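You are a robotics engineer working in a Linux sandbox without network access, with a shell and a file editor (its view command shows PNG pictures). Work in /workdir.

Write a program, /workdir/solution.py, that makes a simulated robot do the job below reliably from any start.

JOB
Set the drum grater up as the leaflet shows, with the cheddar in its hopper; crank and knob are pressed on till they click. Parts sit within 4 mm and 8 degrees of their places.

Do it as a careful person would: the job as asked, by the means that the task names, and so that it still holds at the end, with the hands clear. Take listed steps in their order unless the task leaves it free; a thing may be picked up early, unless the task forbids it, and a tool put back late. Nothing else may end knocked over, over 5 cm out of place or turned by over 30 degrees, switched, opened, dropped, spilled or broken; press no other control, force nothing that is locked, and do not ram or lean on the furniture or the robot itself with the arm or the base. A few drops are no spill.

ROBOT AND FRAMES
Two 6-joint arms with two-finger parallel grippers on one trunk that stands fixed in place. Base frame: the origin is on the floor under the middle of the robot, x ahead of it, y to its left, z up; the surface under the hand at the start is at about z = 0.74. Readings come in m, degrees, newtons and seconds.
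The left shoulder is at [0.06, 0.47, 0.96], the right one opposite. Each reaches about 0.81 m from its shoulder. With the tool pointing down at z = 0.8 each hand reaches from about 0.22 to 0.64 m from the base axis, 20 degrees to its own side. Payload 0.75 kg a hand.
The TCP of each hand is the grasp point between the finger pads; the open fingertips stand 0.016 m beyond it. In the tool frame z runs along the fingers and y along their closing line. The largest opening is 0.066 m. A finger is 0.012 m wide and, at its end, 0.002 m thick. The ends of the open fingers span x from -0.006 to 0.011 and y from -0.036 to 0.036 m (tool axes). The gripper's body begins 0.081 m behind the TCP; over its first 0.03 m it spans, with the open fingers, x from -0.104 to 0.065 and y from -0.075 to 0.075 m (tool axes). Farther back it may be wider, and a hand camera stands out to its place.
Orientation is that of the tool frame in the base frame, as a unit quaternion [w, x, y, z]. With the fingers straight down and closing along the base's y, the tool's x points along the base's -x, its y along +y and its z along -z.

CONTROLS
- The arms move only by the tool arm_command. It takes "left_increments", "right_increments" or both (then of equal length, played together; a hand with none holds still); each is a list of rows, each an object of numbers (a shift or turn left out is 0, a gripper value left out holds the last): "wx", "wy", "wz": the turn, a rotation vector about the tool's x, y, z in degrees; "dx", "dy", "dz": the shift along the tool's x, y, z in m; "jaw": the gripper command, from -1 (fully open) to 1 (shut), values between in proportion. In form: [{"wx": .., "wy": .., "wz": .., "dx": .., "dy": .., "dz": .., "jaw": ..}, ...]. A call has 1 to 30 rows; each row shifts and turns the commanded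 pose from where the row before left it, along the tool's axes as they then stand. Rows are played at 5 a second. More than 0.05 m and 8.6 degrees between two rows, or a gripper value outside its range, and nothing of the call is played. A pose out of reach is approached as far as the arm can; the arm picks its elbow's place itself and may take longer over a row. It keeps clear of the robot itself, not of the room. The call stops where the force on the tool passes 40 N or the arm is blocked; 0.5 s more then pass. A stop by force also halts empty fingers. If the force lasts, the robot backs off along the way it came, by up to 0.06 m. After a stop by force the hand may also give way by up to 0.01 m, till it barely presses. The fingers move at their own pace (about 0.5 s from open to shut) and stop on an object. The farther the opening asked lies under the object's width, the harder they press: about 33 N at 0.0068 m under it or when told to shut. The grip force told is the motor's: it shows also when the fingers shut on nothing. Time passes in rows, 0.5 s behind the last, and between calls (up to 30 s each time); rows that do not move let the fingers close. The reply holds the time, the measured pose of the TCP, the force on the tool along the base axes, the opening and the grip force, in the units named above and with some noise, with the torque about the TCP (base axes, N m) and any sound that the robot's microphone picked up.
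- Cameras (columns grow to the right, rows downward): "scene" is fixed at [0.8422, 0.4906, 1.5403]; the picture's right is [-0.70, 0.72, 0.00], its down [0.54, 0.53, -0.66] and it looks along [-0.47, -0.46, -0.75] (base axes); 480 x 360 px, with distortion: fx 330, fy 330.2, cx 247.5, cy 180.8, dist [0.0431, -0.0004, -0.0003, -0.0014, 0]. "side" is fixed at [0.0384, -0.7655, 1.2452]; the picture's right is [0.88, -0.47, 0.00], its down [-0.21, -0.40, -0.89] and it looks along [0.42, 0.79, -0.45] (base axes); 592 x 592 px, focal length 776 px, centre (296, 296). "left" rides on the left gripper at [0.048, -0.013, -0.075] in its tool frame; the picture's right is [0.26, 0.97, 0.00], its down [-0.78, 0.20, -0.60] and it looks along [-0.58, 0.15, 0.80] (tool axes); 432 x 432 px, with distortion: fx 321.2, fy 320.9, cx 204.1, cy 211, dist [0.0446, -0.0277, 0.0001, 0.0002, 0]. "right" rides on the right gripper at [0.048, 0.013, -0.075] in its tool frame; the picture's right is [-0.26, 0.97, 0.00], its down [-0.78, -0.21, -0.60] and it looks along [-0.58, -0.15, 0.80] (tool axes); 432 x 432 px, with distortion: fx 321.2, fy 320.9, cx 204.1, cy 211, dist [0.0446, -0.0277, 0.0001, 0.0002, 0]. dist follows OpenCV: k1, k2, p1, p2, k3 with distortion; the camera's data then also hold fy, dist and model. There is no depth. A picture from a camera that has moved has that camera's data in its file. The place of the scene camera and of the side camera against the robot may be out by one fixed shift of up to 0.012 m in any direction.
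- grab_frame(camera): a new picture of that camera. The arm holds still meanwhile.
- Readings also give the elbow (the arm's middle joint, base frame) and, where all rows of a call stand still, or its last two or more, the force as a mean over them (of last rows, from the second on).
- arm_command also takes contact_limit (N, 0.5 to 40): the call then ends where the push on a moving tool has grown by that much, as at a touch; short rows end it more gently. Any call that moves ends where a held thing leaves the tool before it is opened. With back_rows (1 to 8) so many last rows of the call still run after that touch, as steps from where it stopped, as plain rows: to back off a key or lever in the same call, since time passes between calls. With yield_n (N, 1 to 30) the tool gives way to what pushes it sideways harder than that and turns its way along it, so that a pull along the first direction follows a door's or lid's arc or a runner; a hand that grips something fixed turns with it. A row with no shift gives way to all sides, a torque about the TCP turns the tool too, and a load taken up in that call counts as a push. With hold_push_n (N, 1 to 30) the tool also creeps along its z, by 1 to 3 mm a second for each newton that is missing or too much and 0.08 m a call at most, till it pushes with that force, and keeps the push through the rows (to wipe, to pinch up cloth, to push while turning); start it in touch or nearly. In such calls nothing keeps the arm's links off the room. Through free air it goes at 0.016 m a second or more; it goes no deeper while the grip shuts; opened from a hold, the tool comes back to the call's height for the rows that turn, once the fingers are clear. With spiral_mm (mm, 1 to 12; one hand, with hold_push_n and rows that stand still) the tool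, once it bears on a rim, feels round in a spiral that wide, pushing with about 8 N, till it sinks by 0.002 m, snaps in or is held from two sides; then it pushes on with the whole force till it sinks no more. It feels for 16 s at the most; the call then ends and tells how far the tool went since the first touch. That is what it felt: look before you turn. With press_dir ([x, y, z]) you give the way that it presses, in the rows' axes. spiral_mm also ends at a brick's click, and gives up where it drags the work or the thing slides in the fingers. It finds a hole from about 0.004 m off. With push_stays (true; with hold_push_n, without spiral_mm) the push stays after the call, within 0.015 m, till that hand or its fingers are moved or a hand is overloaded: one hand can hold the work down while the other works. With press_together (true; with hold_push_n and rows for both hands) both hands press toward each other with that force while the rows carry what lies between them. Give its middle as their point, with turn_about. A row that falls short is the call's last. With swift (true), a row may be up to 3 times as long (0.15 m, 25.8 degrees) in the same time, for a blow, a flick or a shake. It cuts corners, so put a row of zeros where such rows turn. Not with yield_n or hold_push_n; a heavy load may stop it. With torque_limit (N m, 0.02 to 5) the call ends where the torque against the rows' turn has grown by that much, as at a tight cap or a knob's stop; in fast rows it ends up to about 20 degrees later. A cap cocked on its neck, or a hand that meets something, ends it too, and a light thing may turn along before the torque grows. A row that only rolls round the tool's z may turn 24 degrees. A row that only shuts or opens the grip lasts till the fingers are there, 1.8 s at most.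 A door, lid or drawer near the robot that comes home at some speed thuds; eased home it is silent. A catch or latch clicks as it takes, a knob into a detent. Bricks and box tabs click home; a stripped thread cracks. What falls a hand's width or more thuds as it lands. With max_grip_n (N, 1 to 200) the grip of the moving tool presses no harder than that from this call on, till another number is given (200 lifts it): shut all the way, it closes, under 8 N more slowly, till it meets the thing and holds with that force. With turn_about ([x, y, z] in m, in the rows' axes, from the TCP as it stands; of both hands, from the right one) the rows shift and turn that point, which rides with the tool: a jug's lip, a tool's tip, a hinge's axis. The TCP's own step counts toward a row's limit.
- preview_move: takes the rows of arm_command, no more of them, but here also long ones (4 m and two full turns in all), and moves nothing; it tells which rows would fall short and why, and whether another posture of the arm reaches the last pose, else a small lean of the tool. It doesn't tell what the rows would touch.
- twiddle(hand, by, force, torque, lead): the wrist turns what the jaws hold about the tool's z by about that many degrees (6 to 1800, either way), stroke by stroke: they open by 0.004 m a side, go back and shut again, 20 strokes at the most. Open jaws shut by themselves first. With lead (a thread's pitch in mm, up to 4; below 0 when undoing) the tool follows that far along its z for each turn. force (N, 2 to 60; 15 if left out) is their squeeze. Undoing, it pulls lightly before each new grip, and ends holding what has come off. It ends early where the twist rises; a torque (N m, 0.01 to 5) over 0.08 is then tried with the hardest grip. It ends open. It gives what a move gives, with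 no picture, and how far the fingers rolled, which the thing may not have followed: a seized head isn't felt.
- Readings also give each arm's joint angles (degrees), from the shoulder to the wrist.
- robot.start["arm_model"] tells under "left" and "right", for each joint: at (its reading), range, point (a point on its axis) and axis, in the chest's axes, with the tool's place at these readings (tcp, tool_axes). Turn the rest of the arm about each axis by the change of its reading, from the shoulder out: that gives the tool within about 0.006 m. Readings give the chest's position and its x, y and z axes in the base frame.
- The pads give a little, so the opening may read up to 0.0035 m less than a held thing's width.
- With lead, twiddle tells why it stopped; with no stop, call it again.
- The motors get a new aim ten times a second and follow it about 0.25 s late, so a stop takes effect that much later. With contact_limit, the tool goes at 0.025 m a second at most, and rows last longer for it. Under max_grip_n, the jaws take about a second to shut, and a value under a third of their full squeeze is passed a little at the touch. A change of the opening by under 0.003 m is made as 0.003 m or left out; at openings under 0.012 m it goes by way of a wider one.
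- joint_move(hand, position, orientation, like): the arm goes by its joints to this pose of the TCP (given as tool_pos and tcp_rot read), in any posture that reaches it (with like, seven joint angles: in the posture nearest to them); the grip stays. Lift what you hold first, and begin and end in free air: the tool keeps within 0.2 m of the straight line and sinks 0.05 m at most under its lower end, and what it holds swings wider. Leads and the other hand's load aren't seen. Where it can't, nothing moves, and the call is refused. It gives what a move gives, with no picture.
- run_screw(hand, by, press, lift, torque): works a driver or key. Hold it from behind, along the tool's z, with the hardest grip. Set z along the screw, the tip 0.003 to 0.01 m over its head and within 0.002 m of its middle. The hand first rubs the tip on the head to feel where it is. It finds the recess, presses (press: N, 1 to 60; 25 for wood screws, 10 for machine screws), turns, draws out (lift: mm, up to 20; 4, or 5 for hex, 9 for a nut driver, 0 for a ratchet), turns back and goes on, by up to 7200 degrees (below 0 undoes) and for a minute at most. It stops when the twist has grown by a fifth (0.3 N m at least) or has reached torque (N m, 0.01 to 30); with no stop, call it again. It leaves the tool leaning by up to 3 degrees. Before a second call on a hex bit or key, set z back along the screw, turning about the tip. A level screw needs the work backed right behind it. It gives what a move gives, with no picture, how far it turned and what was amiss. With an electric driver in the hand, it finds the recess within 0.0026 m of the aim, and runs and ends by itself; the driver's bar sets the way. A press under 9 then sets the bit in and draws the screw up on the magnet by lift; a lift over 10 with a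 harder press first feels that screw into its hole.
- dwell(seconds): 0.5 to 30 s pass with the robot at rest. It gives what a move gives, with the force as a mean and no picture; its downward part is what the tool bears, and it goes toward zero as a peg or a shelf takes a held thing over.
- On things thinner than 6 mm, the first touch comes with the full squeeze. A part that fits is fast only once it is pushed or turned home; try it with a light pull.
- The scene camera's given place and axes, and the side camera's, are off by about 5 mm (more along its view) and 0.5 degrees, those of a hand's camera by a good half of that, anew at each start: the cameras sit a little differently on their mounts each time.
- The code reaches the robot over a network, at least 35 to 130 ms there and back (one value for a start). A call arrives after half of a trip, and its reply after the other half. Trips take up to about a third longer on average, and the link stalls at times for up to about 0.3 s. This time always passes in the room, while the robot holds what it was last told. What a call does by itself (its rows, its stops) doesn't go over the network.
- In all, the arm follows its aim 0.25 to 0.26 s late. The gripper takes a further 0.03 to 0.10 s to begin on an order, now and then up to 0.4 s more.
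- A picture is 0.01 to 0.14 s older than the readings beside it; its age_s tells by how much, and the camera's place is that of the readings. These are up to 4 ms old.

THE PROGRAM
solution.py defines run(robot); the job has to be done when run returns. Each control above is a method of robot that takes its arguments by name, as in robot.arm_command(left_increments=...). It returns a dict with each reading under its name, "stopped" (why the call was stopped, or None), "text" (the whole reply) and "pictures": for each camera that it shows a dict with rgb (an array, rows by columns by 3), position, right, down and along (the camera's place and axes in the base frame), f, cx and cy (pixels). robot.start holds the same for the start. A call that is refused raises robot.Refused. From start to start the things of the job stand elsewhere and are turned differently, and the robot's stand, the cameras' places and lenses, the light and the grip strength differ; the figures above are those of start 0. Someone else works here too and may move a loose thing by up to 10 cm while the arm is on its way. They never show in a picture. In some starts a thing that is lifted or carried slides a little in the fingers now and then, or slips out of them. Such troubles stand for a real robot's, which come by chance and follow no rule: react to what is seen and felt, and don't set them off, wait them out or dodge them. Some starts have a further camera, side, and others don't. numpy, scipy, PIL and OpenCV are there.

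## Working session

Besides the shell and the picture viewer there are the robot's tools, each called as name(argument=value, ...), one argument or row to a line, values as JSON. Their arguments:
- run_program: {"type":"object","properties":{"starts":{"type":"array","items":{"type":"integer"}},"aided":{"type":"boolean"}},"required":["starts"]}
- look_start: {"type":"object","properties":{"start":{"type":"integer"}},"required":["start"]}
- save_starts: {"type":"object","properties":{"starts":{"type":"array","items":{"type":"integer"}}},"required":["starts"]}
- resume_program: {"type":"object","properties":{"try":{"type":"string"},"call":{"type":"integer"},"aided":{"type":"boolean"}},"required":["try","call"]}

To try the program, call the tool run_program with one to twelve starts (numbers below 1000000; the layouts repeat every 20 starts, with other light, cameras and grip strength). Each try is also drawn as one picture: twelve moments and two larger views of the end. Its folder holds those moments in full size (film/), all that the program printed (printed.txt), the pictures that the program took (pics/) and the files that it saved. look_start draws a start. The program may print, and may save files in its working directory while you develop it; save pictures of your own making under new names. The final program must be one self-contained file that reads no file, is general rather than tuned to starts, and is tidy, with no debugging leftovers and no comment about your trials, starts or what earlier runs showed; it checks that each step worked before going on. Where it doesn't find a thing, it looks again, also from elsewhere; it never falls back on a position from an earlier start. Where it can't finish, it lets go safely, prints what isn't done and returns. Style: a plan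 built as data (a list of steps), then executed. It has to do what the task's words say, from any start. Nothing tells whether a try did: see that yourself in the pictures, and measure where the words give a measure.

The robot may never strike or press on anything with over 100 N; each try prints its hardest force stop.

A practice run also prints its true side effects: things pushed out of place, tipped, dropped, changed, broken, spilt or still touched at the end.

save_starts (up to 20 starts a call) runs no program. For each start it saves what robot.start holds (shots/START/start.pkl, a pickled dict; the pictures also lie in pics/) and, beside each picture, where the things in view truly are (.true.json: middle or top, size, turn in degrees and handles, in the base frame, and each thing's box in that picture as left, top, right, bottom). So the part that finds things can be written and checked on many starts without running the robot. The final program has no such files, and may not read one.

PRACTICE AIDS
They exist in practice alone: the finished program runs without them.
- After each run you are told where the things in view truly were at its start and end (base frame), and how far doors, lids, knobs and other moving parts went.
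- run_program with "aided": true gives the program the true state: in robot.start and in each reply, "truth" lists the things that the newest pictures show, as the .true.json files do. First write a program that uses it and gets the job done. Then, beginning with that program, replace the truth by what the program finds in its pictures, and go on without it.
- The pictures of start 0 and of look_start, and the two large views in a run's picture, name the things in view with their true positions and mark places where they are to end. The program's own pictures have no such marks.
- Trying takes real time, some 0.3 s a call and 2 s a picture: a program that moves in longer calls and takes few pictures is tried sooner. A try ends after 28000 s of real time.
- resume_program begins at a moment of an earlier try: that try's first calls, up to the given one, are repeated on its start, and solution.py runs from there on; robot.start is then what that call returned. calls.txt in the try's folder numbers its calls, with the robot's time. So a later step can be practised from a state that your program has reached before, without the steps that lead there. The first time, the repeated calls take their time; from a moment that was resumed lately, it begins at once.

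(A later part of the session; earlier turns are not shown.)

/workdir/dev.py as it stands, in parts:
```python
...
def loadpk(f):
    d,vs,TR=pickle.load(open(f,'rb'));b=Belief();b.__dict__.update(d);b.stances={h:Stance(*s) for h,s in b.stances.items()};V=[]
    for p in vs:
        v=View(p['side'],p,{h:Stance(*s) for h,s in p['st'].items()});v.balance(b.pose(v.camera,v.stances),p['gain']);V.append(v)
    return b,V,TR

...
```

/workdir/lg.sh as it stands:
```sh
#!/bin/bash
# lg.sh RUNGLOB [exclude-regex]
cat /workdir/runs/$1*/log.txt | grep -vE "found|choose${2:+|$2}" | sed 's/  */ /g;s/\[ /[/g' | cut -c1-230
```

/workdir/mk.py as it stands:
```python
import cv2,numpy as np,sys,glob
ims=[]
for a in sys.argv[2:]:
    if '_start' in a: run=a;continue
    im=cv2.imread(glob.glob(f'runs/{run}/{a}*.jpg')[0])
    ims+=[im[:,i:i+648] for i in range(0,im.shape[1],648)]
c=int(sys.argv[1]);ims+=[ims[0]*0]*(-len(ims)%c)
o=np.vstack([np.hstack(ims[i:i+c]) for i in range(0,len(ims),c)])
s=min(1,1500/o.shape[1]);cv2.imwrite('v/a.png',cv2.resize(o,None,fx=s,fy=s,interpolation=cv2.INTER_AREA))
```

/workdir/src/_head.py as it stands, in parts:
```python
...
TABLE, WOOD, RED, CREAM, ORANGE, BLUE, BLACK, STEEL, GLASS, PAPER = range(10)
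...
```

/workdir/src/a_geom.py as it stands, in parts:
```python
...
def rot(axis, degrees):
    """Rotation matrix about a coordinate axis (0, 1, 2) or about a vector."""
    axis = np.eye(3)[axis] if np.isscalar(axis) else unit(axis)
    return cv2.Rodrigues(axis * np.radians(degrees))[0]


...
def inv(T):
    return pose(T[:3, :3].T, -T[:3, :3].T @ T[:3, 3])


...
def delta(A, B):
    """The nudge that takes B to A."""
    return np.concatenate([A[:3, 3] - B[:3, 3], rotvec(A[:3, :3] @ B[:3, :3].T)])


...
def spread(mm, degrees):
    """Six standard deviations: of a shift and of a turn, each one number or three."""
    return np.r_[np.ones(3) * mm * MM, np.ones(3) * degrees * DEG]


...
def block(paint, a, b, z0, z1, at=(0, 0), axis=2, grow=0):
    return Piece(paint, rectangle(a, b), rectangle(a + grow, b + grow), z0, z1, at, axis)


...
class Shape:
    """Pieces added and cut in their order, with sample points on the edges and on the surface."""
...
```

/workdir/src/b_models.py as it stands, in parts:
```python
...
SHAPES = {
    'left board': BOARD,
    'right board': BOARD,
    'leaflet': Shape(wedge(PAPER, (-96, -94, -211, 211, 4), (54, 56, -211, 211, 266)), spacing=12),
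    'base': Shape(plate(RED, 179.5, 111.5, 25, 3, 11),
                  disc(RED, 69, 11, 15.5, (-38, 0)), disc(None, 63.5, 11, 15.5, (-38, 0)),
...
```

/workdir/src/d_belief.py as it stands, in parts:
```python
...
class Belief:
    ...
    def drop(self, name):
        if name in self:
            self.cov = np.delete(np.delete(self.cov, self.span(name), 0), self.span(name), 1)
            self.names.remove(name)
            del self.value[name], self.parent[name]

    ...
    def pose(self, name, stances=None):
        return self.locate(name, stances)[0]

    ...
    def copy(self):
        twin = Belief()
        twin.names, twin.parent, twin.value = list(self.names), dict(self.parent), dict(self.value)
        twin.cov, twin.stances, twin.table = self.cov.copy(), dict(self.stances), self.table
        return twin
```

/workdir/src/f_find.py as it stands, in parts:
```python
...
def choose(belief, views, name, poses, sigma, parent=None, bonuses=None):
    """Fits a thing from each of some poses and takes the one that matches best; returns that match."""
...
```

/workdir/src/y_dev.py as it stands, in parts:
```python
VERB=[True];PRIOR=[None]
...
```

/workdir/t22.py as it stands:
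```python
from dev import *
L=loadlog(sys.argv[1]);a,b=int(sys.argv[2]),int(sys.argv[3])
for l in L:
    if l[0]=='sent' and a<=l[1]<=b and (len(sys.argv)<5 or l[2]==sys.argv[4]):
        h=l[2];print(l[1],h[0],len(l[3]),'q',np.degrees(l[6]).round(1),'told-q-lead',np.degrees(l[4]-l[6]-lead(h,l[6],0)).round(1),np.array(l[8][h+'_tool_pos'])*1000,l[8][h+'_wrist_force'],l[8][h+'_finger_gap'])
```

View /workdir/v/a.png

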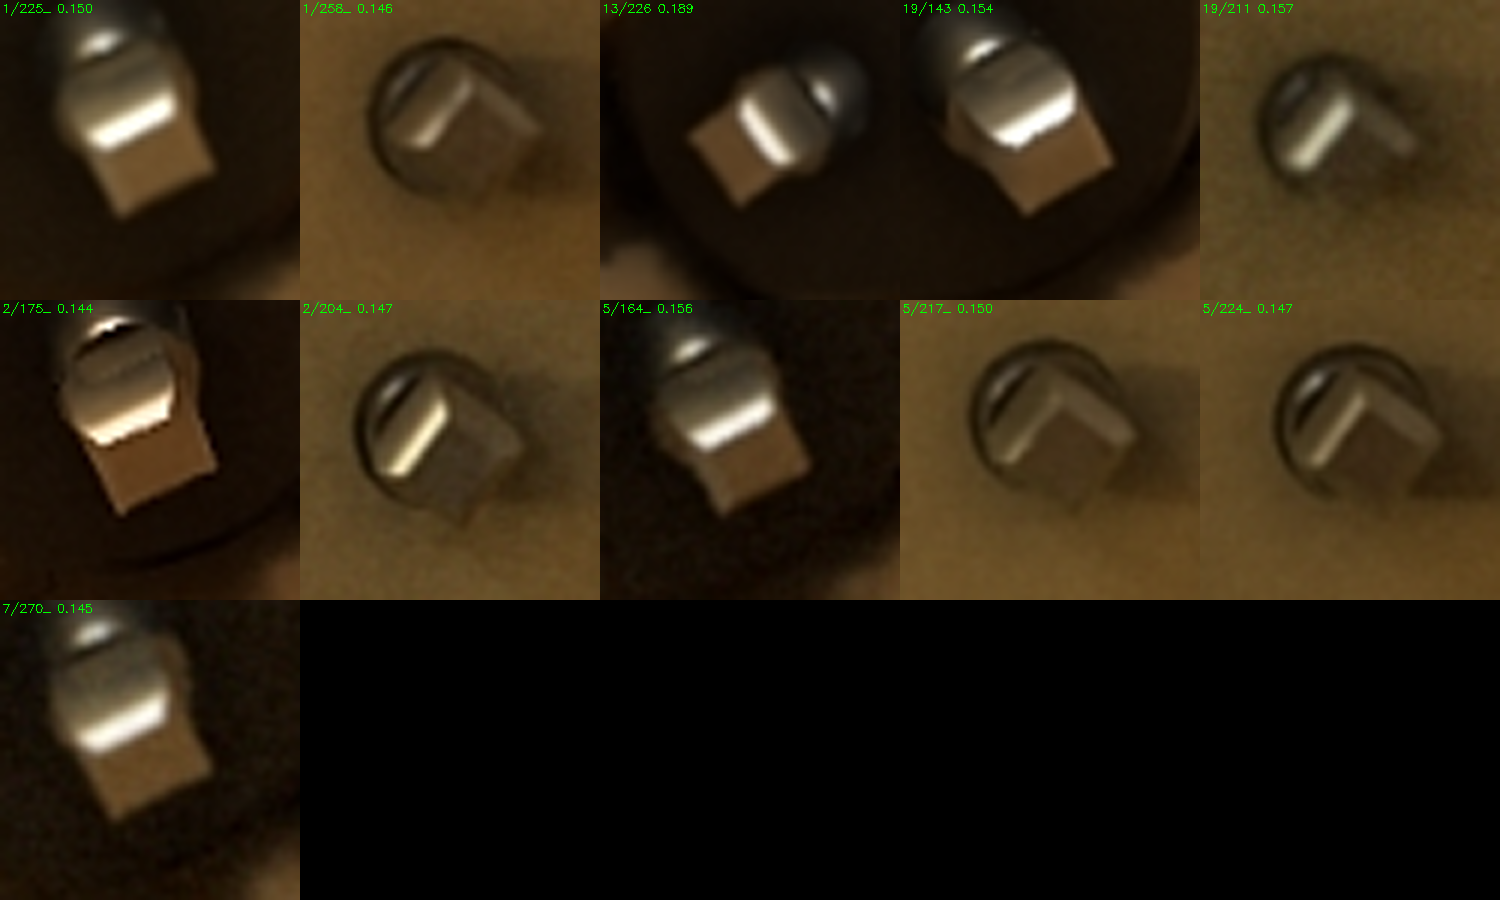

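```bash
cd /workdir && cat > t23.py <<'E'
from dev import *
import dev;VERB[0]=0
D=[loadpk(f) for f in sorted(glob.glob('runs/025*/*shaft.pk'))]
for a,c,l in ((8,0.01,1),(8,1,1),(8,1,2),(8,1,3),(9,1,2),(9,1.5,2),(9,1.2,3),(8.5,1,1.5)):
    SHAPES['shaft']=Shape(block(STEEL,a,a,94,107-l),block(STEEL,a,a,107-l,107,grow=-2*c),spacing=1);o=[]
    for b,V,TR in D:
        T=b.pose('drum');T=T@pose(rot(2,(np.degrees(np.arctan2(T[2,0],T[2,1]))+45)%90-45).T);t=b.copy();t.drop('drum')
        m=choose(t,V,'shaft',[T @ pose(rot(2, angle)) for angle in range(-40, 50, 10)], spread(0.5, (0.3, 0.3, 6)))
        o.append((b.pose('drum')[2,3]>.8,m,np.degrees(delta(inv(T) @ t.pose('shaft'), np.eye(4))[5])))
    o=np.array(o);print(a,c,l,*[(o[o[:,0]==k,1].mean().round(2),o[o[:,0]==k,2].round()) for k in (0,1)])
E
python3 t23.py; ./lg.sh 025_start2 'steer|bearings' | sed -n '/state pusher/,$p' | head -8;  ./lg.sh 025_start13 'steer|bearings|track' | sed -n '/state post/,/state barrel/p'
```

```text
8 0.01 1 (np.float64(0.73), array([ 5.,  0., -1.,  1., -0.,  1.])) (np.float64(0.6), array([  2.,  -6.,  -5.,  -6.,  12., -18.,  21.,  26.]))
8 1 1 (np.float64(0.67), array([-3., -5., -0.,  1., -0.,  1.])) (np.float64(0.55), array([ 4., -4., -1., -0., 11.,  4.,  1., -1.]))
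8 1 2 (np.float64(0.7), array([ 1., -0.,  3., -2.,  0.,  1.])) (np.float64(0.56), array([ 1., -6., -1., -5., 11.,  4.,  1., -1.]))
8 1 3 (np.float64(0.65), array([-20.,  -6.,  13.,  -4.,   1.,  -6.])) (np.float64(0.6), array([-20.,  -2.,  -8.,  -1.,   2.,   3.,   0.,   1.]))
9 1 2 (np.float64(0.66), array([-1., -1.,  1., -0., -1., -3.])) (np.float64(0.54), array([ -2.,  -6., -30.,  -4.,  -0., -19.,   1.,   0.]))
9 1.5 2 (np.float64(0.62), array([-4., -0.,  1.,  2., -0., -2.])) (np.float64(0.57), array([ 6., -5., -1.,  2.,  0.,  1.,  1.,  0.]))
9 1.2 3 (np.float64(0.66), array([ 0., -0.,  2., -1.,  1., -1.])) (np.float64(0.62), array([-4., -7., -8., -3., 11., 20.,  9.,  9.]))
8.5 1 1.5 (np.float64(0.65), array([-3., -0.,  0., -3.,  0.,  1.])) (np.float64(0.56), array([ 1., -6., -6.,  1.,  3.,  2.,  1., -1.]))
== state pusher call 380 t 786.0 cpu 127 wall 859
 track pusher 0.80/141 rival 0.80 [0.72 0.73] [-0.02 -0.01 0.01 0.02 0.03 -0.01] [0.17 0.12]
 examine 384 pusher True pusher[-0.2 -0.5 0.2] tilt 0.1/0
plan pusher [(0), (1)] right [(1.5), (1.51)] tool [-0.48 -0.14 -0.87] [0.04 0.5 -0.87] 0.034
 track pusher 0.90/72 rival 0.91 [0.72 0.82] [-0.01 -0.02 0. -0. 0.01 -0. ] [0.19 0.16]
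 observe 386 ['right'] lost [] hopper[-0.6 -0.5 0.3] tilt 0.8/0 pusher[-0.2 -0.5 0.2] tilt 0.1/0
 gripped pusher 0.0408 0.034 32.7
TROUBLE 391 the fingers missed the pusher
== state post call 75 t 167.1 cpu 49 wall 237
 examine 80 post True post[0.5 0.6 0. ] tilt 90.0/90
plan post [(0), (32), (1)] right [(2.3), (1.55), (1.59), (1.63)] tool [0.35 0.54 -0.77] [0. -0.64 -0.77] 0.032
 observe 83 ['right'] lost [] base[-0.4 1.2 1.6] tilt 0.0/0 post[0.5 0.6 0.1] tilt 90.0/90
 gripped post 0.031 0.032 32.7
 observe 89 ['right'] lost [] base[-0.4 1.2 1.6] tilt 0.0/0 post[1.1 1. 0.6] tilt 90.3/90
plan post [(0), (32), (1)] right [(0.0), (1.55), (1.59), (1.63)] tool [0.36 0.54 -0.76] [-0.01 -0.65 -0.76] 0.031
 observe 92 ['right'] lost [] base[-0.4 1.2 1.6] tilt 0.0/0 post[0.2 -3.7 0.9] tilt 89.8/90
 advance post 0.002 [1.01 0.52 -0.39 0.1 0.25 0.09] [-10.2 -4.2 9.3]
 examine 101 post True post[0. -1.7 0. ] tilt 90.1/90
plan post [(0), (1)] right [(1.59), (1.63)] tool [-0.01 0.77 -0.64] [0.05 0.64 -0.77] 0.032
 observe 104 ['right'] lost [] base[-0.4 1.1 1.7] tilt 0.0/0 post[-0. -0.9 0.3] tilt 90.0/90
 gripped post 0.031 0.032 32.9
 observe 109 ['right'] lost [] base[-0.4 1.1 1.7] tilt 0.0/0 post[-0.1 -0.5 0.9] tilt 90.0/90
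plan post [(0), (1)] right [(0.0), (1.62)] tool [-0.01 0.77 -0.64] [0.04 0.64 -0.77] 0.031
== state post call 109 t 248.6 cpu 57 wall 310
 observe 114 ['left', 'right'] lost [] base[0. 0.6 1.7] tilt 0.0/0 post[0.5 -0.5 0.3] tilt 0.4/0
 observe 117 ['left', 'right'] lost [] base[-0. 0.6 1.7] tilt 0.0/0 post[-0.1 -0.7 0.3] tilt 0.1/0
 advance post 0.002 [1.72 2.05 6.15 0.72 -0.08 0.04] [-3.4 -8.4 13.3]
 observe 125 ['left', 'right'] lost [] base[0.1 0.7 1.7] tilt 0.0/0 post[-0.3 0.4 0.5] tilt 0.7/1
 advance post 0.002 [0.97 1.26 5.32 0.34 -0.16 -0.04] [-7.4 -8.6 11.8]
 observe 129 ['left', 'right'] lost [] base[0.1 0.7 1.7] tilt 0.0/0 post[0.1 0.1 0.4] tilt 0.1/0
 advance post 0.002 [1.26 1.61 5.43 0.48 -0.27 0.01] [-1.3 -3.3 13.6]
 observe 138 ['left', 'right'] lost [] base[0.1 0.9 1.7] tilt 0.0/0 post[0.3 0.4 1.3] tilt 1.1/1
 advance post 0.002 [0.84 1.9 5.28 0.57 -0.27 -0.07] [-2.3 -3.9 12.6]
 observe 144 ['left', 'right'] lost [] base[0.2 0.8 1.7] tilt 0.0/0 post[-0.1 0. 1. ] tilt 1.1/1
 advance post 0.002 [1.32 2.03 5.96 0.63 -0.19 -0.04] [0.2 -3. 11.7]
 observe 151 ['left', 'right'] lost [] base[0.2 -0.2 1.8] tilt 0.0/0 post[-0.2 0.2 1.2] tilt 0.7/1
 advance post 0.002 [0.69 1.57 5.26 0.65 -0.19 0.06] [-0.8 -3.9 11.3]
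TROUBLE 156 the post does not go in
== state post call 157 t 320.4 cpu 63 wall 381
doubt post
plan post [(0), (1)] right [(0.0), (1.5)] tool [0.06 0.69 -0.72] [-0.69 0.01 -0.72] 0.031
 observe 159 ['right'] lost [] base[0.3 -0.2 1.8] tilt 0.0/0 post[-0.2 -0.5 0.7] tilt 0.4/1
 advance post 0.002 [-0.47 -0.83 0.4 -0.18 -0.01 0.01] [-5.9 -2.1 6.9]
 examine 168 post True post[0.5 -0.2 0.2] tilt 0.1/0
plan post [(0), (1)] right [(1.5), (1.51)] tool [-0.34 0. -0.94] [0.02 0.34 -0.94] 0.032
 observe 170 ['right'] lost [] base[0.3 -0.2 1.7] tilt 0.0/0 post[0.5 -0.2 0.2] tilt 0.1/0
 gripped post 0.031 0.032 33.5
 observe 175 ['right'] lost [] base[0.3 -0.2 1.8] tilt 0.0/0 post[0.8 -0.7 0.8] tilt 0.3/0
plan post [(0), (1)] right [(0.0), (1.51)] tool [-0.35 0. -0.94] [0.02 0.34 -0.94] 0.031
== state post call 175 t 364.1 cpu 69 wall 415
 observe 179 ['left', 'right'] lost [] base[-0. -0.6 1.8] tilt 0.0/0 post[-0.3 -0. 0.9] tilt 0.3/0
 observe 182 ['left', 'right'] lost [] base[-0.1 -0.6 1.8] tilt 0.0/0 post[0.1 0.1 0.6] tilt 0.2/0
 advance post 0.002 [-0.38 -0.38 -3.63 -0.06 -0.07 0.27] [2.9 3.9 3.8]
 advance post 0.002 [0.2 0.56 0.16 0.21 0.01 0.32] [5.7 7.2 11. ]
 observe 194 ['left', 'right'] lost [] base[-0.1 -0.4 1.8] tilt 0.0/0 post[0.4 -0.2 0.9] tilt 0.3/0
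FIT post 0.8 0.4
== state barrel call 194 t 393.3 cpu 72 wall 442
```

```bash
cd /workdir && ./lg.sh 025_start13 'bearings|track' | sed -n '/observe 117/,/observe 138/p'; python3 t22.py 025_start13 115 136 right; python3 mk.py 2 025_start13 129
```

```text
 observe 117 ['left', 'right'] lost [] base[-0. 0.6 1.7] tilt 0.0/0 post[-0.1 -0.7 0.3] tilt 0.1/0
 steer [-1.64 0.19 -1.16 -0.07 0.04 0.15]
 steer [0.71 0.84 -1.03 0.09 -0.53 -0.03]
 steer [0.97 0.1 -1.7 -0.13 -0.12 -0.79]
 steer [-0.87 0.93 -1.53 0.16 -0.09 -0.09]
 steer [0.04 -0.71 0.37 -0.23 -0.23 -0.29]
 advance post 0.002 [1.72 2.05 6.15 0.72 -0.08 0.04] [-3.4 -8.4 13.3]
 observe 125 ['left', 'right'] lost [] base[0.1 0.7 1.7] tilt 0.0/0 post[-0.3 0.4 0.5] tilt 0.7/1
 steer [-0.19 -0.09 0.61 0.72 -0.01 0.1 ]
 advance post 0.002 [0.97 1.26 5.32 0.34 -0.16 -0.04] [-7.4 -8.6 11.8]
 observe 129 ['left', 'right'] lost [] base[0.1 0.7 1.7] tilt 0.0/0 post[0.1 0.1 0.4] tilt 0.1/0
 steer [0.44 -1.19 -0.22 0.11 -0.04 -0.4 ]
 steer [-1.14 -0.48 0.38 0.22 0.22 -0.06]
 steer [1.01 0.61 0.99 0.55 -0.28 -0.22]
 steer [-0.51 -0.99 -0.1 0.12 -0.11 0.18]
 steer [-1.59 -0.27 0.35 0.34 -0.08 0.58]
 advance post 0.002 [1.26 1.61 5.43 0.48 -0.27 0.01] [-1.3 -3.3 13.6]
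 observe 138 ['left', 'right'] lost [] base[0.1 0.9 1.7] tilt 0.0/0 post[0.3 0.4 1.3] tilt 1.1/1
115 r 7 q [ 49.3  40.9  82.2  47.3  31.8 111.7] told-q-lead [ 0.1 -0.   0.1  0.1  0.1 -0.1] [389.9  32.3 831.2] [5.4, 4.5, -2.9] 0.031
118 r 4 q [ 49.3  40.9  82.2  47.3  32.4 111.9] told-q-lead [ 0.   0.   0.   0.2 -0.3 -0.2] [388.1  31.9 831.2] [-5.5, -6.3, -3.2] 0.031
119 r 4 q [ 49.3  40.9  82.1  47.7  32.4 110.7] told-q-lead [-0.  -0.   0.1 -0.1 -0.  -0.1] [387.9  32.6 831.7] [-2.9, -1.3, -1.1] 0.031
120 r 4 q [ 49.3  40.9  82.1  46.8  32.1 112. ] told-q-lead [-0.   0.   0.1  0.7  0.  -0.6] [389.6  32.1 831.6] [-2.7, -4.3, -0.7] 0.031
121 r 4 q [ 49.3  41.2  82.   48.   32.  110.8] told-q-lead [-0.  -0.1  0.  -0.4  0.1  0.4] [388.8  33.3 829.5] [-5.0, -5.4, -1.7] 0.031
122 r 6 q [ 49.3  41.8  82.2  49.6  31.  109.1] told-q-lead [ 0.3  1.9  0.7 -0.2 -0.7 -0. ] [390.5  34.1 825. ] [-3.4, -8.4, 13.3] 0.031
123 r 7 q [ 49.5  41.1  82.2  47.4  31.5 111.5] told-q-lead [-0.  -0.2  0.1 -0.2  0.2  0.2] [389.   33.2 829.2] [8.1, 8.3, -2.2] 0.031
126 r 7 q [ 49.3  41.7  82.9  51.1  30.4 107.5] told-q-lead [-0.1  1.9  0.6  0.5 -0.5 -0.7] [389.8  33.6 824. ] [-7.4, -8.6, 11.8] 0.031
127 r 4 q [ 49.3  41.   82.8  50.2  31.2 108.4] told-q-lead [ 0.  -0.2  0.1 -0.8 -0.   1. ] [388.4  33.8 829.7] [6.9, 8.7, -2.7] 0.031
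130 r 4 q [ 49.3  41.   82.9  49.9  30.7 108.7] told-q-lead [ 0.   0.  -0.1 -0.3  0.4  0.3] [389.6  32.9 829.3] [5.8, 5.2, -2.4] 0.031
131 r 4 q [ 49.3  41.   82.9  49.5  31.3 109.3] told-q-lead [-0.   0.   0.   0.4 -0.3 -0.6] [387.9  32.3 828.7] [-6.7, -6.1, -3.6] 0.031
132 r 4 q [ 49.3  41.   82.9  50.1  30.8 109. ] told-q-lead [-0.   0.   0.  -0.4  0.2  0.3] [389.3  33.4 829.7] [-2.3, -1.9, -2.3] 0.031
133 r 4 q [ 49.3  41.   82.9  49.5  30.6 109.8] told-q-lead [-0.   0.   0.   0.2  0.2  0.2] [390.2  32.9 829.3] [-0.3, -0.2, -1.4] 0.031
134 r 4 q [ 49.3  41.   82.9  49.2  30.8 109.7] told-q-lead [ 0.   0.   0.   0.3  0.2 -0.3] [389.9  32.5 829. ] [-0.8, -1.8, -1.7] 0.031
135 r 7 q [ 49.2  41.6  83.4  52.6  29.9 105.9] told-q-lead [-0.1  1.9  0.5  0.3 -0.5 -0.4] [389.7  33.5 823.9] [-1.3, -3.3, 13.6] 0.031
136 r 7 q [ 49.2  40.7  83.4  49.9  30.9 108.8] told-q-lead [ 0.   0.  -0.   0.6 -0.2 -0.5] [388.4  31.3 830. ] [-0.1, -1.4, -3.2] 0.031
```

View /workdir/v/a.png

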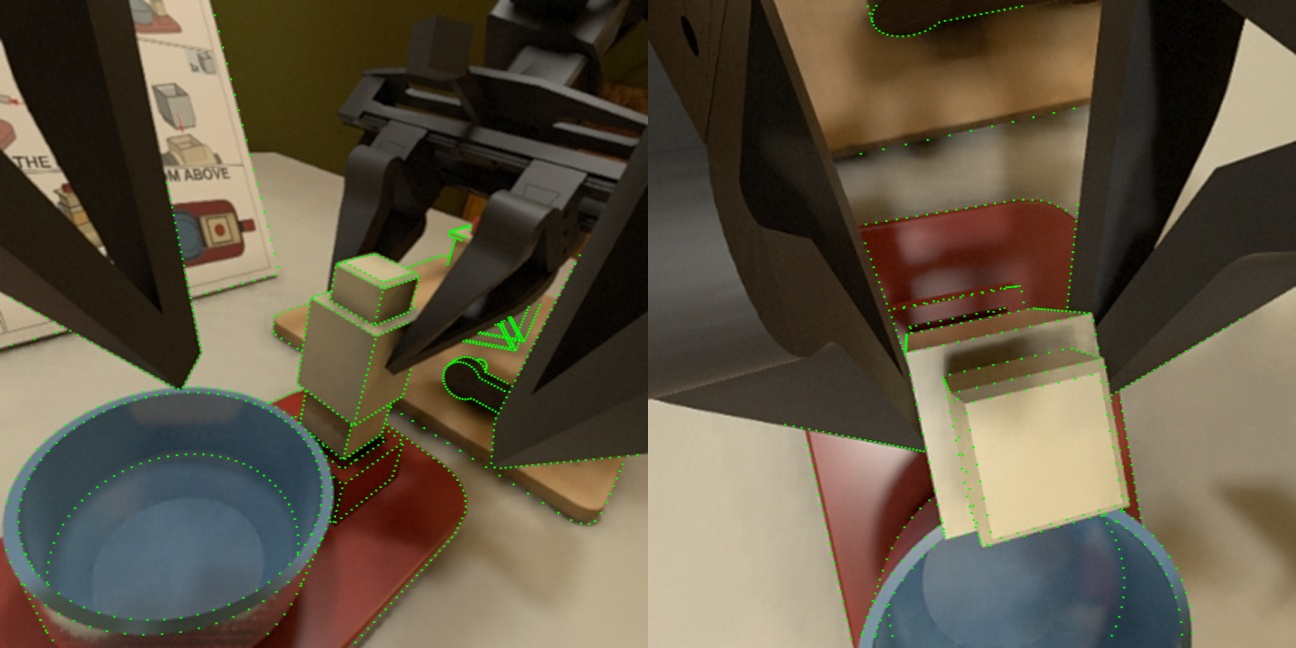

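```bash
cd /workdir && wc -l src/* && cat runs/025_start1/log.txt | tail -120
```

```text
    27 src/_head.py
   298 src/a_geom.py
    74 src/b_models.py
    65 src/c_kin.py
   138 src/d_belief.py
   252 src/e_vision.py
   279 src/f_find.py
   175 src/g_rig.py
   174 src/h_plan.py
   165 src/i_grasp.py
   196 src/j_see.py
   115 src/k_hand.py
    74 src/l_base.py
   222 src/m_fit.py
    71 src/y_dev.py
    78 src/z_main.py
  2403 total
   steer [0.04 0.4  0.24 0.34 0.06 0.15]
 gripped drum 0.0567 0.058 27.6
  bearings left board:0.93/25 bowl:0.98/19 drum:0.68/56 barrel:0.63/155 base:0.58/3 left:0.94/29 right:0.67/29
  track crank 0.66/59 rival 0.66 [0.5  0.46] [-0.06 -0.87 -0.25 -0.82  0.12 -0.29] [0.63 0.81]
 observe 498 ['left', 'right'] lost [] drum[-0.4  1.7 -0.3] tilt 89.0/90 crank[-0.5  0.2  0.8] tilt 88.4/89
   steer [ 0.59 -0.54 -0.45 -0.39  0.68  0.67]
   advance crank 0.002 [-0.82  2.98 -0.22  0.34 -0.12  0.33] [ -9.7 -10.6   7.4]
   advance crank 0.002 [-2.09  5.51  1.69  0.64  0.1   0.27] [-12.1 -17.9  11.7]
   advance crank 0.005 [-4.77  4.18  0.5   0.19  0.27  0.35] [-15.4 -21.8  13.1]
  bearings left board:0.94/26 bowl:0.96/19 drum:0.66/60 barrel:0.46/158 base:0.58/3 left:0.94/29 right:0.74/29
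  track crank 0.61/58 rival 0.66 [0.43 0.45] [ 0.04 -1.67 -0.08 -2.33  0.03  0.03] [1.07 1.84]
 observe 504 ['left', 'right'] lost [] drum[-0.1  1.1 -0.2] tilt 89.3/91 crank[0.1 0.6 1.1] tilt 87.7/88
   steer [-0.02 -0.41 10.87  1.24  1.56 -0.62]
   steer [-0.96 -3.55 -3.26 -0.75  0.08 -0.01]
   steer [ 0.39 -0.23 -0.28 -0.14 -0.22 -0.27]
   advance crank 0.002 [-0.6   9.53  4.32  1.28  0.02  0.18] [ -8.4 -15.3   7.7]
  bearings left board:0.95/24 bowl:0.97/18 drum:0.66/56 barrel:0.49/150 base:0.61/2 left:0.93/29 right:0.72/29
  track crank 0.63/60 rival 0.65 [0.46 0.48] [-0.07 -0.28  0.03 -0.85  0.18 -0.09] [0.17 0.51]
 observe 510 ['left', 'right'] lost [] drum[-0.3  1.4 -0.9] tilt 89.6/90 crank[-0.8  0.5  1.7] tilt 88.4/89
   steer [-4.42 -3.98 -0.76 -0.13  1.17  0.18]
   steer [ 0.19 -0.71 -0.06  0.82  0.03 -0.26]
   advance crank 0.002 [-0.88  1.69 -1.71 -0.21 -0.08  0.04] [-11.3  -9.8   7.1]
   advance crank 0.002 [-2.67  3.45 -0.19  0.57  0.18 -0.05] [-12.2 -15.8  11. ]
   advance crank 0.005 [-4.2   3.87 -1.1   0.16  0.34  0.19] [-16.7 -22.2  14.7]
  bearings left board:0.94/20 bowl:0.97/20 drum:0.62/60 barrel:0.46/158 base:0.55/3 left:0.94/29 right:0.70/29
  track crank 0.67/57 rival 0.70 [0.47 0.5 ] [-0.05 -1.64 -0.27 -2.19  0.14 -0.21] [0.72 1.06]
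 observe 517 ['left', 'right'] lost [] drum[-0.1  0.9 -0.1] tilt 89.2/90 crank[-0.3  0.4  1.3] tilt 87.9/89
   steer [ 0.19  0.23 12.78  0.98  1.28 -0.58]
   steer [ 1.06  5.76  6.78  1.34  0.08 -0.31]
   steer [ 0.81  6.1   5.88  1.58  0.15 -0.41]
   steer [ 0.89  5.63  5.49  1.49  0.15 -0.03]
   steer [0.94 5.24 4.99 1.44 0.11 0.07]
   advance crank 0.002 [ 1.79  9.39  6.63  1.62  0.04 -0.52] [ 11.4   1.7 -11. ]
  bearings left board:0.95/19 bowl:0.97/19 drum:0.62/57 barrel:0.44/141 base:0.66/2 left:0.94/29 right:0.67/29
  track crank 0.59/60 rival 0.62 [0.46 0.38] [-0.01 -0.63 -0.16 -0.68 -0.04 -0.14] [1.25 1.37]
 observe 526 ['left', 'right'] lost [] drum[-0.8  1.2  0.5] tilt 89.7/92 crank[-0.1 -0.3  1.3] tilt 88.8/90
   steer [-1.09 -5.4  -5.61 -1.16  0.95  0.47]
   steer [-0.34 -3.66 -2.4  -1.09  0.81  0.16]
   steer [-0.5  -2.81 -1.36 -1.01  0.87 -0.04]
   steer [-0.13 -2.1  -2.99 -0.57  0.75 -0.18]
   steer [-0.13 -1.32 -2.75 -0.46  0.78 -0.27]
   advance crank 0.002 [ 1.13  8.16  5.19  1.26 -0.25 -0.16] [-10.7 -13.2   7.8]
  bearings left board:0.94/20 bowl:0.93/19 drum:0.57/56 barrel:0.41/145 base:0.72/2 left:0.94/29 right:0.69/29
  track crank 0.62/60 rival 0.62 [0.55 0.31] [ 0.01  0.05  0.01 -0.21 -0.11 -0.05] [1.09 1.01]
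 observe 535 ['left', 'right'] lost [] drum[-1.2  1.2  0.4] tilt 89.9/91 crank[-0.5 -0.2  1.3] tilt 89.7/91
   steer [-0.43 -5.68 -0.05 -0.06  0.25  0.  ]
   steer [-0.52  0.42 -0.71  1.38  0.27  0.4 ]
   advance crank 0.002 [ 0.62  1.47 -1.04  0.26 -0.22 -0.07] [-10.7  -8.6   6.2]
   advance crank 0.002 [-0.55  3.55  0.55  0.46  0.08 -0.33] [-11.8 -13.3  11.2]
   advance crank 0.005 [-2.17  3.88 -1.1   0.2   0.47  0.03] [-15.3 -20.4  14.4]
   press 0 [0. 0. 0. 0. 0. 0.] [0. 0. 0. 0. 0. 0.] [-2.82  0.95  3.37  0.53  0.21 -0.08] [ 2.1  2.7 -0.8] [-15.3 -20.4  14.4]
   press 1 [ 0.09 -0.13  0.06 -0.01 -0.05 -0.11] [-0.02 -0.3  -0.24 -0.02  0.03  0.  ] [-3.15  0.96  3.2   0.64  0.22  0.  ] [-0.2  7.  -1.4] [ -9.2 -19.2  11.6]
   press 2 [ 0.02 -0.21  0.14 -0.02 -0.05 -0.11] [-0.13 -0.48 -0.27 -0.04  0.06 -0.02] [-3.28  1.    3.1   0.63  0.22  0.03] [5.8 2.8 1.3] [-10.9 -23.1  10.9]
   press 3 [ 0.12 -0.36  0.26 -0.08 -0.14 -0.22] [-0.4  -0.58 -0.31 -0.01  0.06  0.07] [-3.51  1.25  3.21  0.82  0.13  0.11] [-9.4 23.3 -4.5] [ -4.5 -23.9   7.8]
   press 4 [ 0.06 -0.43  0.26 -0.09 -0.13 -0.21] [-0.51 -0.65 -0.42 -0.03  0.07  0.08] [-3.63  1.33  3.2   0.81  0.14  0.11] [-4.5 21.7 -3.9] [-11.4 -28.2  10.8]
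   press 5 [-0.   -0.29  0.27 -0.07 -0.08 -0.02] [-0.67 -0.85 -0.63 -0.06  0.11  0.07] [-3.81  1.75  2.83  0.62  0.19  0.11] [-3.1 19.9 -3.7] [-11.9 -27.9  12.1]
   press 6 [-0.35  0.3   0.22  0.06  0.08  0.18] [-0.42 -0.88 -0.57 -0.02  0.13 -0.01] [-3.49  1.41  2.14  0.34  0.31 -0.03] [-0.9 19.2 -2.7] [ -4.1 -27.2   9.8]
   press 7 [-0.22  0.68  0.09  0.07  0.12  0.31] [-0.21 -1.1  -0.55 -0.03  0.02 -0.03] [-3.32  1.46  1.52  0.2   0.33 -0.18] [-9.6 30.3 -6.1] [ -5.1 -28.8  10.4]
   press 8 [-0.34  1.35  0.    0.22  0.16  0.31] [ 0.39 -1.27 -0.27  0.04 -0.01 -0.17] [-2.74  0.69  0.63  0.06  0.4  -0.25] [ 7.  15.2 -0.4] [-11.1 -33.8  11.5]
  !! 548 stopped in row 2 (right hand): the force on the tool passed its limit at 40 N (the readings are from after the stop); the commanded pose is now the measured one stopped in row 2 (right hand): the force on the tool passed its limit at 40 N (the readings are from after the stop); the commanded pose is now the measured one
  bearings left board:0.94/28 bowl:0.73/36 drum:0.62/44 barrel:0.53/149 base:0.74/11 crank:0.54/57 left:0.94/36 right:0.69/29
 observe 553 ['left', 'right'] lost [] 
TROUBLE 553 the arm stopped: stopped in row 2 (right hand): the force on the tool passed its limit at 40 N (the readings are from after the stop); the commanded pose is now the measured one
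== state crank call 554 t 1007.5 cpu 136 wall 1128
plan crank [(0), (1)] right [(0.0), (3.76)] tool [-0.04  1.   -0.06] [-0.05  1.   -0.07] 0.0227
== state crank call 554 t 1007.5 cpu 136 wall 1128
  bearings right board:0.46/14 bowl:0.77/19 drum:0.58/20 barrel:0.37/143 post:0.73/13 base:0.48/36 left:0.75/36 right:0.67/29
  track crank 0.71/90 rival 0.72 [0.58 0.58] [ 0.23 -1.42  0.5  -1.74 -0.08 -0.13] [0.22 0.33]
 observe 558 ['left', 'right'] lost [] drum[8.1 9.3 1.8] tilt 89.5/90 crank[0.3 0.4 0.9] tilt 87.8/88
  bearings right board:0.39/10 bowl:0.82/19 drum:0.44/15 barrel:0.24/139 post:0.45/24 base:0.49/37 left:0.73/36 right:0.68/28
  track crank 0.70/90 rival 0.69 [0.51 0.51] [ 0.06 -0.12 -0.01 -0.28  0.03 -0.21] [0.1  0.58]
 observe 561 ['left', 'right'] lost [] drum[8.  3.8 1.8] tilt 89.5/90 crank[-0.5  0.7  1.3] tilt 89.4/90
TROUBLE 561 the grater is no longer as it was
== state crank call 562 t 1019.1 cpu 138 wall 1146
doubt barrel
  bearings left board:0.96/5 right board:0.67/23 bowl:0.70/83 drum:0.36/70 pusher:0.65/17 post:0.55/61 hopper:0.35/4 base:0.73/27 crank:0.72/50 left:0.72/72
  choose barrel [0.83 0.53 0.33]
  track barrel 0.28/142 rival 0.83 [0.26 0.7 ] [ 0.28 -1.35 -0.27  0.13 -0.06 -0.68] [11.89  3.11]
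 examine 566 barrel True barrel[0.1 0.9 0.8] tilt 0.1/0
FIT barrel 0.7 1.9
plan crank [(0), (1)] right [(0.0), (4.18)] tool [-0.07  1.   -0.04] [-0.09  1.   -0.03] 0.0227
== state crank call 566 t 1028.4 cpu 141 wall 1162
  bearings right board:0.77/14 drum:0.72/32 knob:0.74/4 post:0.98/3 hopper:0.43/1 base:0.93/9 barrel:0.74/146 left:0.86/36 right:0.70/28
  track crank 0.69/93 rival 0.69 [0.6  0.62] [ 0.09  0.1  -0.2   0.04 -0.11  0.09] [0.07 0.2 ]
 observe 570 ['left', 'right'] lost [] drum[0.5 0.  0.2] tilt 90.4/90 crank[-0.2 -0.1  0.9] tilt 90.3/90
  bearings right board:0.84/14 drum:0.71/30 knob:0.81/5 post:0.97/3 hopper:0.29/1 base:0.96/9 barrel:0.74/153 left:0.81/36 right:0.70/28
  track crank 0.70/92 rival 0.70 [0.58 0.63] [-0.01  0.22 -0.05  0.06 -0.02  0.08] [0.06 0.16]
 observe 573 ['left', 'right'] lost [] drum[0.4 0.3 0.2] tilt 90.4/90 crank[-0.1  0.1  0.5] tilt 90.4/91
handiest drum ((0.2843105535761965), 'left') [ 0.05 -0.33 -0.94]
  bearings right board:0.91/22 bowl:0.91/34 drum:0.63/76 post:0.58/2 hopper:0.51/58 base:0.89/14 barrel:0.85/105 left:0.91/36
 observe 575 ['left'] lost [] 
   steer [ 1.03  0.38  0.12  0.12 -0.11  0.  ]
 gripped drum 0.0563 0.058 28.4
  bearings right board:0.89/11 bowl:0.87/45 drum:0.60/96 post:0.72/5 hopper:0.53/36 base:0.84/18 barrel:0.75/156 left:0.93/29 right:0.65/28
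  track crank 0.66/62 rival 0.66 [0.38 0.41] [ 0.02 -0.82 -0.16 -0.83  0.04 -0.08] [0.36 0.33]
 observe 580 ['left', 'right'] lost [] drum[ 0.1 -0.2  0.3] tilt 90.0/90 crank[-0.  -0.1  0.6] tilt 89.5/90
   steer [ 0.16 -1.02  0.31  0.57  0.44 -0.18]
   steer [-0.47  0.56  0.3   0.97  0.67 -0.08]
   advance crank 0.002 [-1.09  0.3  -1.64 -0.22 -0.12  0.32] [-11.1  -8.7   7.1]
   advance crank 0.002 [-1.02  3.02  0.33  0.5   0.23  0.17] [-11.8 -14.3  10.5]
   advance crank 0.005 [-3.11  3.37 -1.39  0.45  0.4  -0.14] [-12.9 -18.8  12.3]
   press 0 [0. 0. 0. 0. 0. 0.] [0. 0. 0. 0. 0. 0.] [-3.19  0.77  2.26  0.81  0.32 -0.16] [ 5.7 -2.   0.2] [-12.9 -18.8  12.3]
   press 1 [ 0.13  0.01  0.08 -0.06  0.01 -0.11] [ 0.01 -0.4  -0.24  0.03  0.09 -0.19] [-3.6   0.8   1.91  0.73  0.23 -0.08] [ 1.1  4.9 -0.4] [ -5.7 -16.    9.3]
   press 2 [ 0.07 -0.12  0.04 -0.17  0.13  0.01] [-0.15 -0.93 -0.42  0.    0.13 -0.05] [-3.88  1.08  1.55  0.75  0.16 -0.17] [-6.1 15.6 -3.2] [  1.2 -13.9   6.6]
   press 3 [ 0.02 -0.13 -0.22 -0.18  0.18  0.19] [ 0.03 -1.09 -0.54 -0.02  0.16 -0.08] [-3.76  1.14  1.37  0.53  0.17 -0.19] [-3.2 12.1 -2.4] [ -1.6 -19.8   7. ]
   press 4 [ 0.11 -0.5  -0.62 -0.22  0.    0.23] [ 0.16 -1.35 -0.96 -0.08 -0.06 -0.21] [-3.87  1.11  1.46  0.37  0.19 -0.23] [-10.6  23.2  -4.6] [-12.4 -26.   13.6]
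   press 5 [-0.39 -0.11 -0.66 -0.08  0.14  0.33] [-0.29 -1.47 -0.98 -0.1  -0.06 -0.13] [-3.6   1.2   0.86  0.34  0.37 -0.36] [7.4 7.1 3. ] [ -0.3 -22.7   7.3]
   press 6 [-0.73  0.2  -0.69  0.03  0.18  0.1 ] [-0.69 -1.71 -1.08 -0.11  0.02 -0.02] [-3.51  0.97  0.28  0.69  0.47 -0.31] [ 1.4 16.4 -0.1] [  2.1 -24.1   8. ]
   press 7 [-0.81  0.17 -0.69  0.04  0.14 -0.01] [-0.52 -1.89 -0.91 -0.13 -0.05  0.03] [-3.35  0.54  0.08  0.86  0.51 -0.34] [-5.9 25.9 -1.7] [ -2.9 -31.9  10.7]
   press 8 [-0.92  0.23 -0.14  0.17  0.22 -0.03] [-0.83 -1.94 -0.84 -0.15  0.14  0.05] [-3.63  0.81 -0.07  0.9   0.64 -0.21] [11.3 11.9  4.4] [ -2.1 -33.3  11.7]
   press 9 [-0.83  0.44 -0.17  0.28  0.19  0.14] [-0.84 -1.86 -0.85 -0.17  0.09  0.13] [-3.43  1.16 -0.27  0.81  0.77 -0.22] [ 5.4 18.5  2.9] [ -0.5 -34.3  11. ]
   press 10 [-0.92  0.31 -0.16  0.27  0.18  0.13] [-0.78 -1.73 -0.84 -0.22  0.07  0.11] [-3.46  0.97 -0.04  0.8   0.81 -0.24] [-1.3 27.4 -2.8] [ -3.2 -38.5  13.5]
  !! 595 stopped in row 2 (right hand): the force on the tool passed its limit at 40 N (the readings are from after the stop); the commanded pose is now the measured one stopped in row 2 (right hand): the force on the tool passed its limit at 40 N (the readings are from after the stop); the commanded pose is now the measured one
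  bearings right board:0.85/23 bowl:0.94/25 drum:0.68/77 pusher:0.41/2 hopper:0.52/56 base:0.94/12 crank:0.58/60 barrel:0.77/175 left:0.92/36 right:0.77/28
 observe 600 ['left', 'right'] lost [] 
TROUBLE 600 the arm stopped: stopped in row 2 (right hand): the force on the tool passed its limit at 40 N (the readings are from after the stop); the commanded pose is now the measured one
== state end call 601 t 1073.3 cpu 145 wall 1233
TROUBLE 602 there is no way to handle the crank
TROUBLE 604 there is no way to handle the crank
SCORE base -88.0 bowl -0,0,0 | post -2,2,1 y0 t4 | barrel -6,6,2 y2 t5 | drum -9,6,1 t87 | crank -5,10,4 t87 | knob 128,-14,-38 | hopper 201,159,-144 y12 | cheddar 268,-7,-136 y-8 | pusher 263,52,-178 y-10 roll ((-1.7), 5) set()
```

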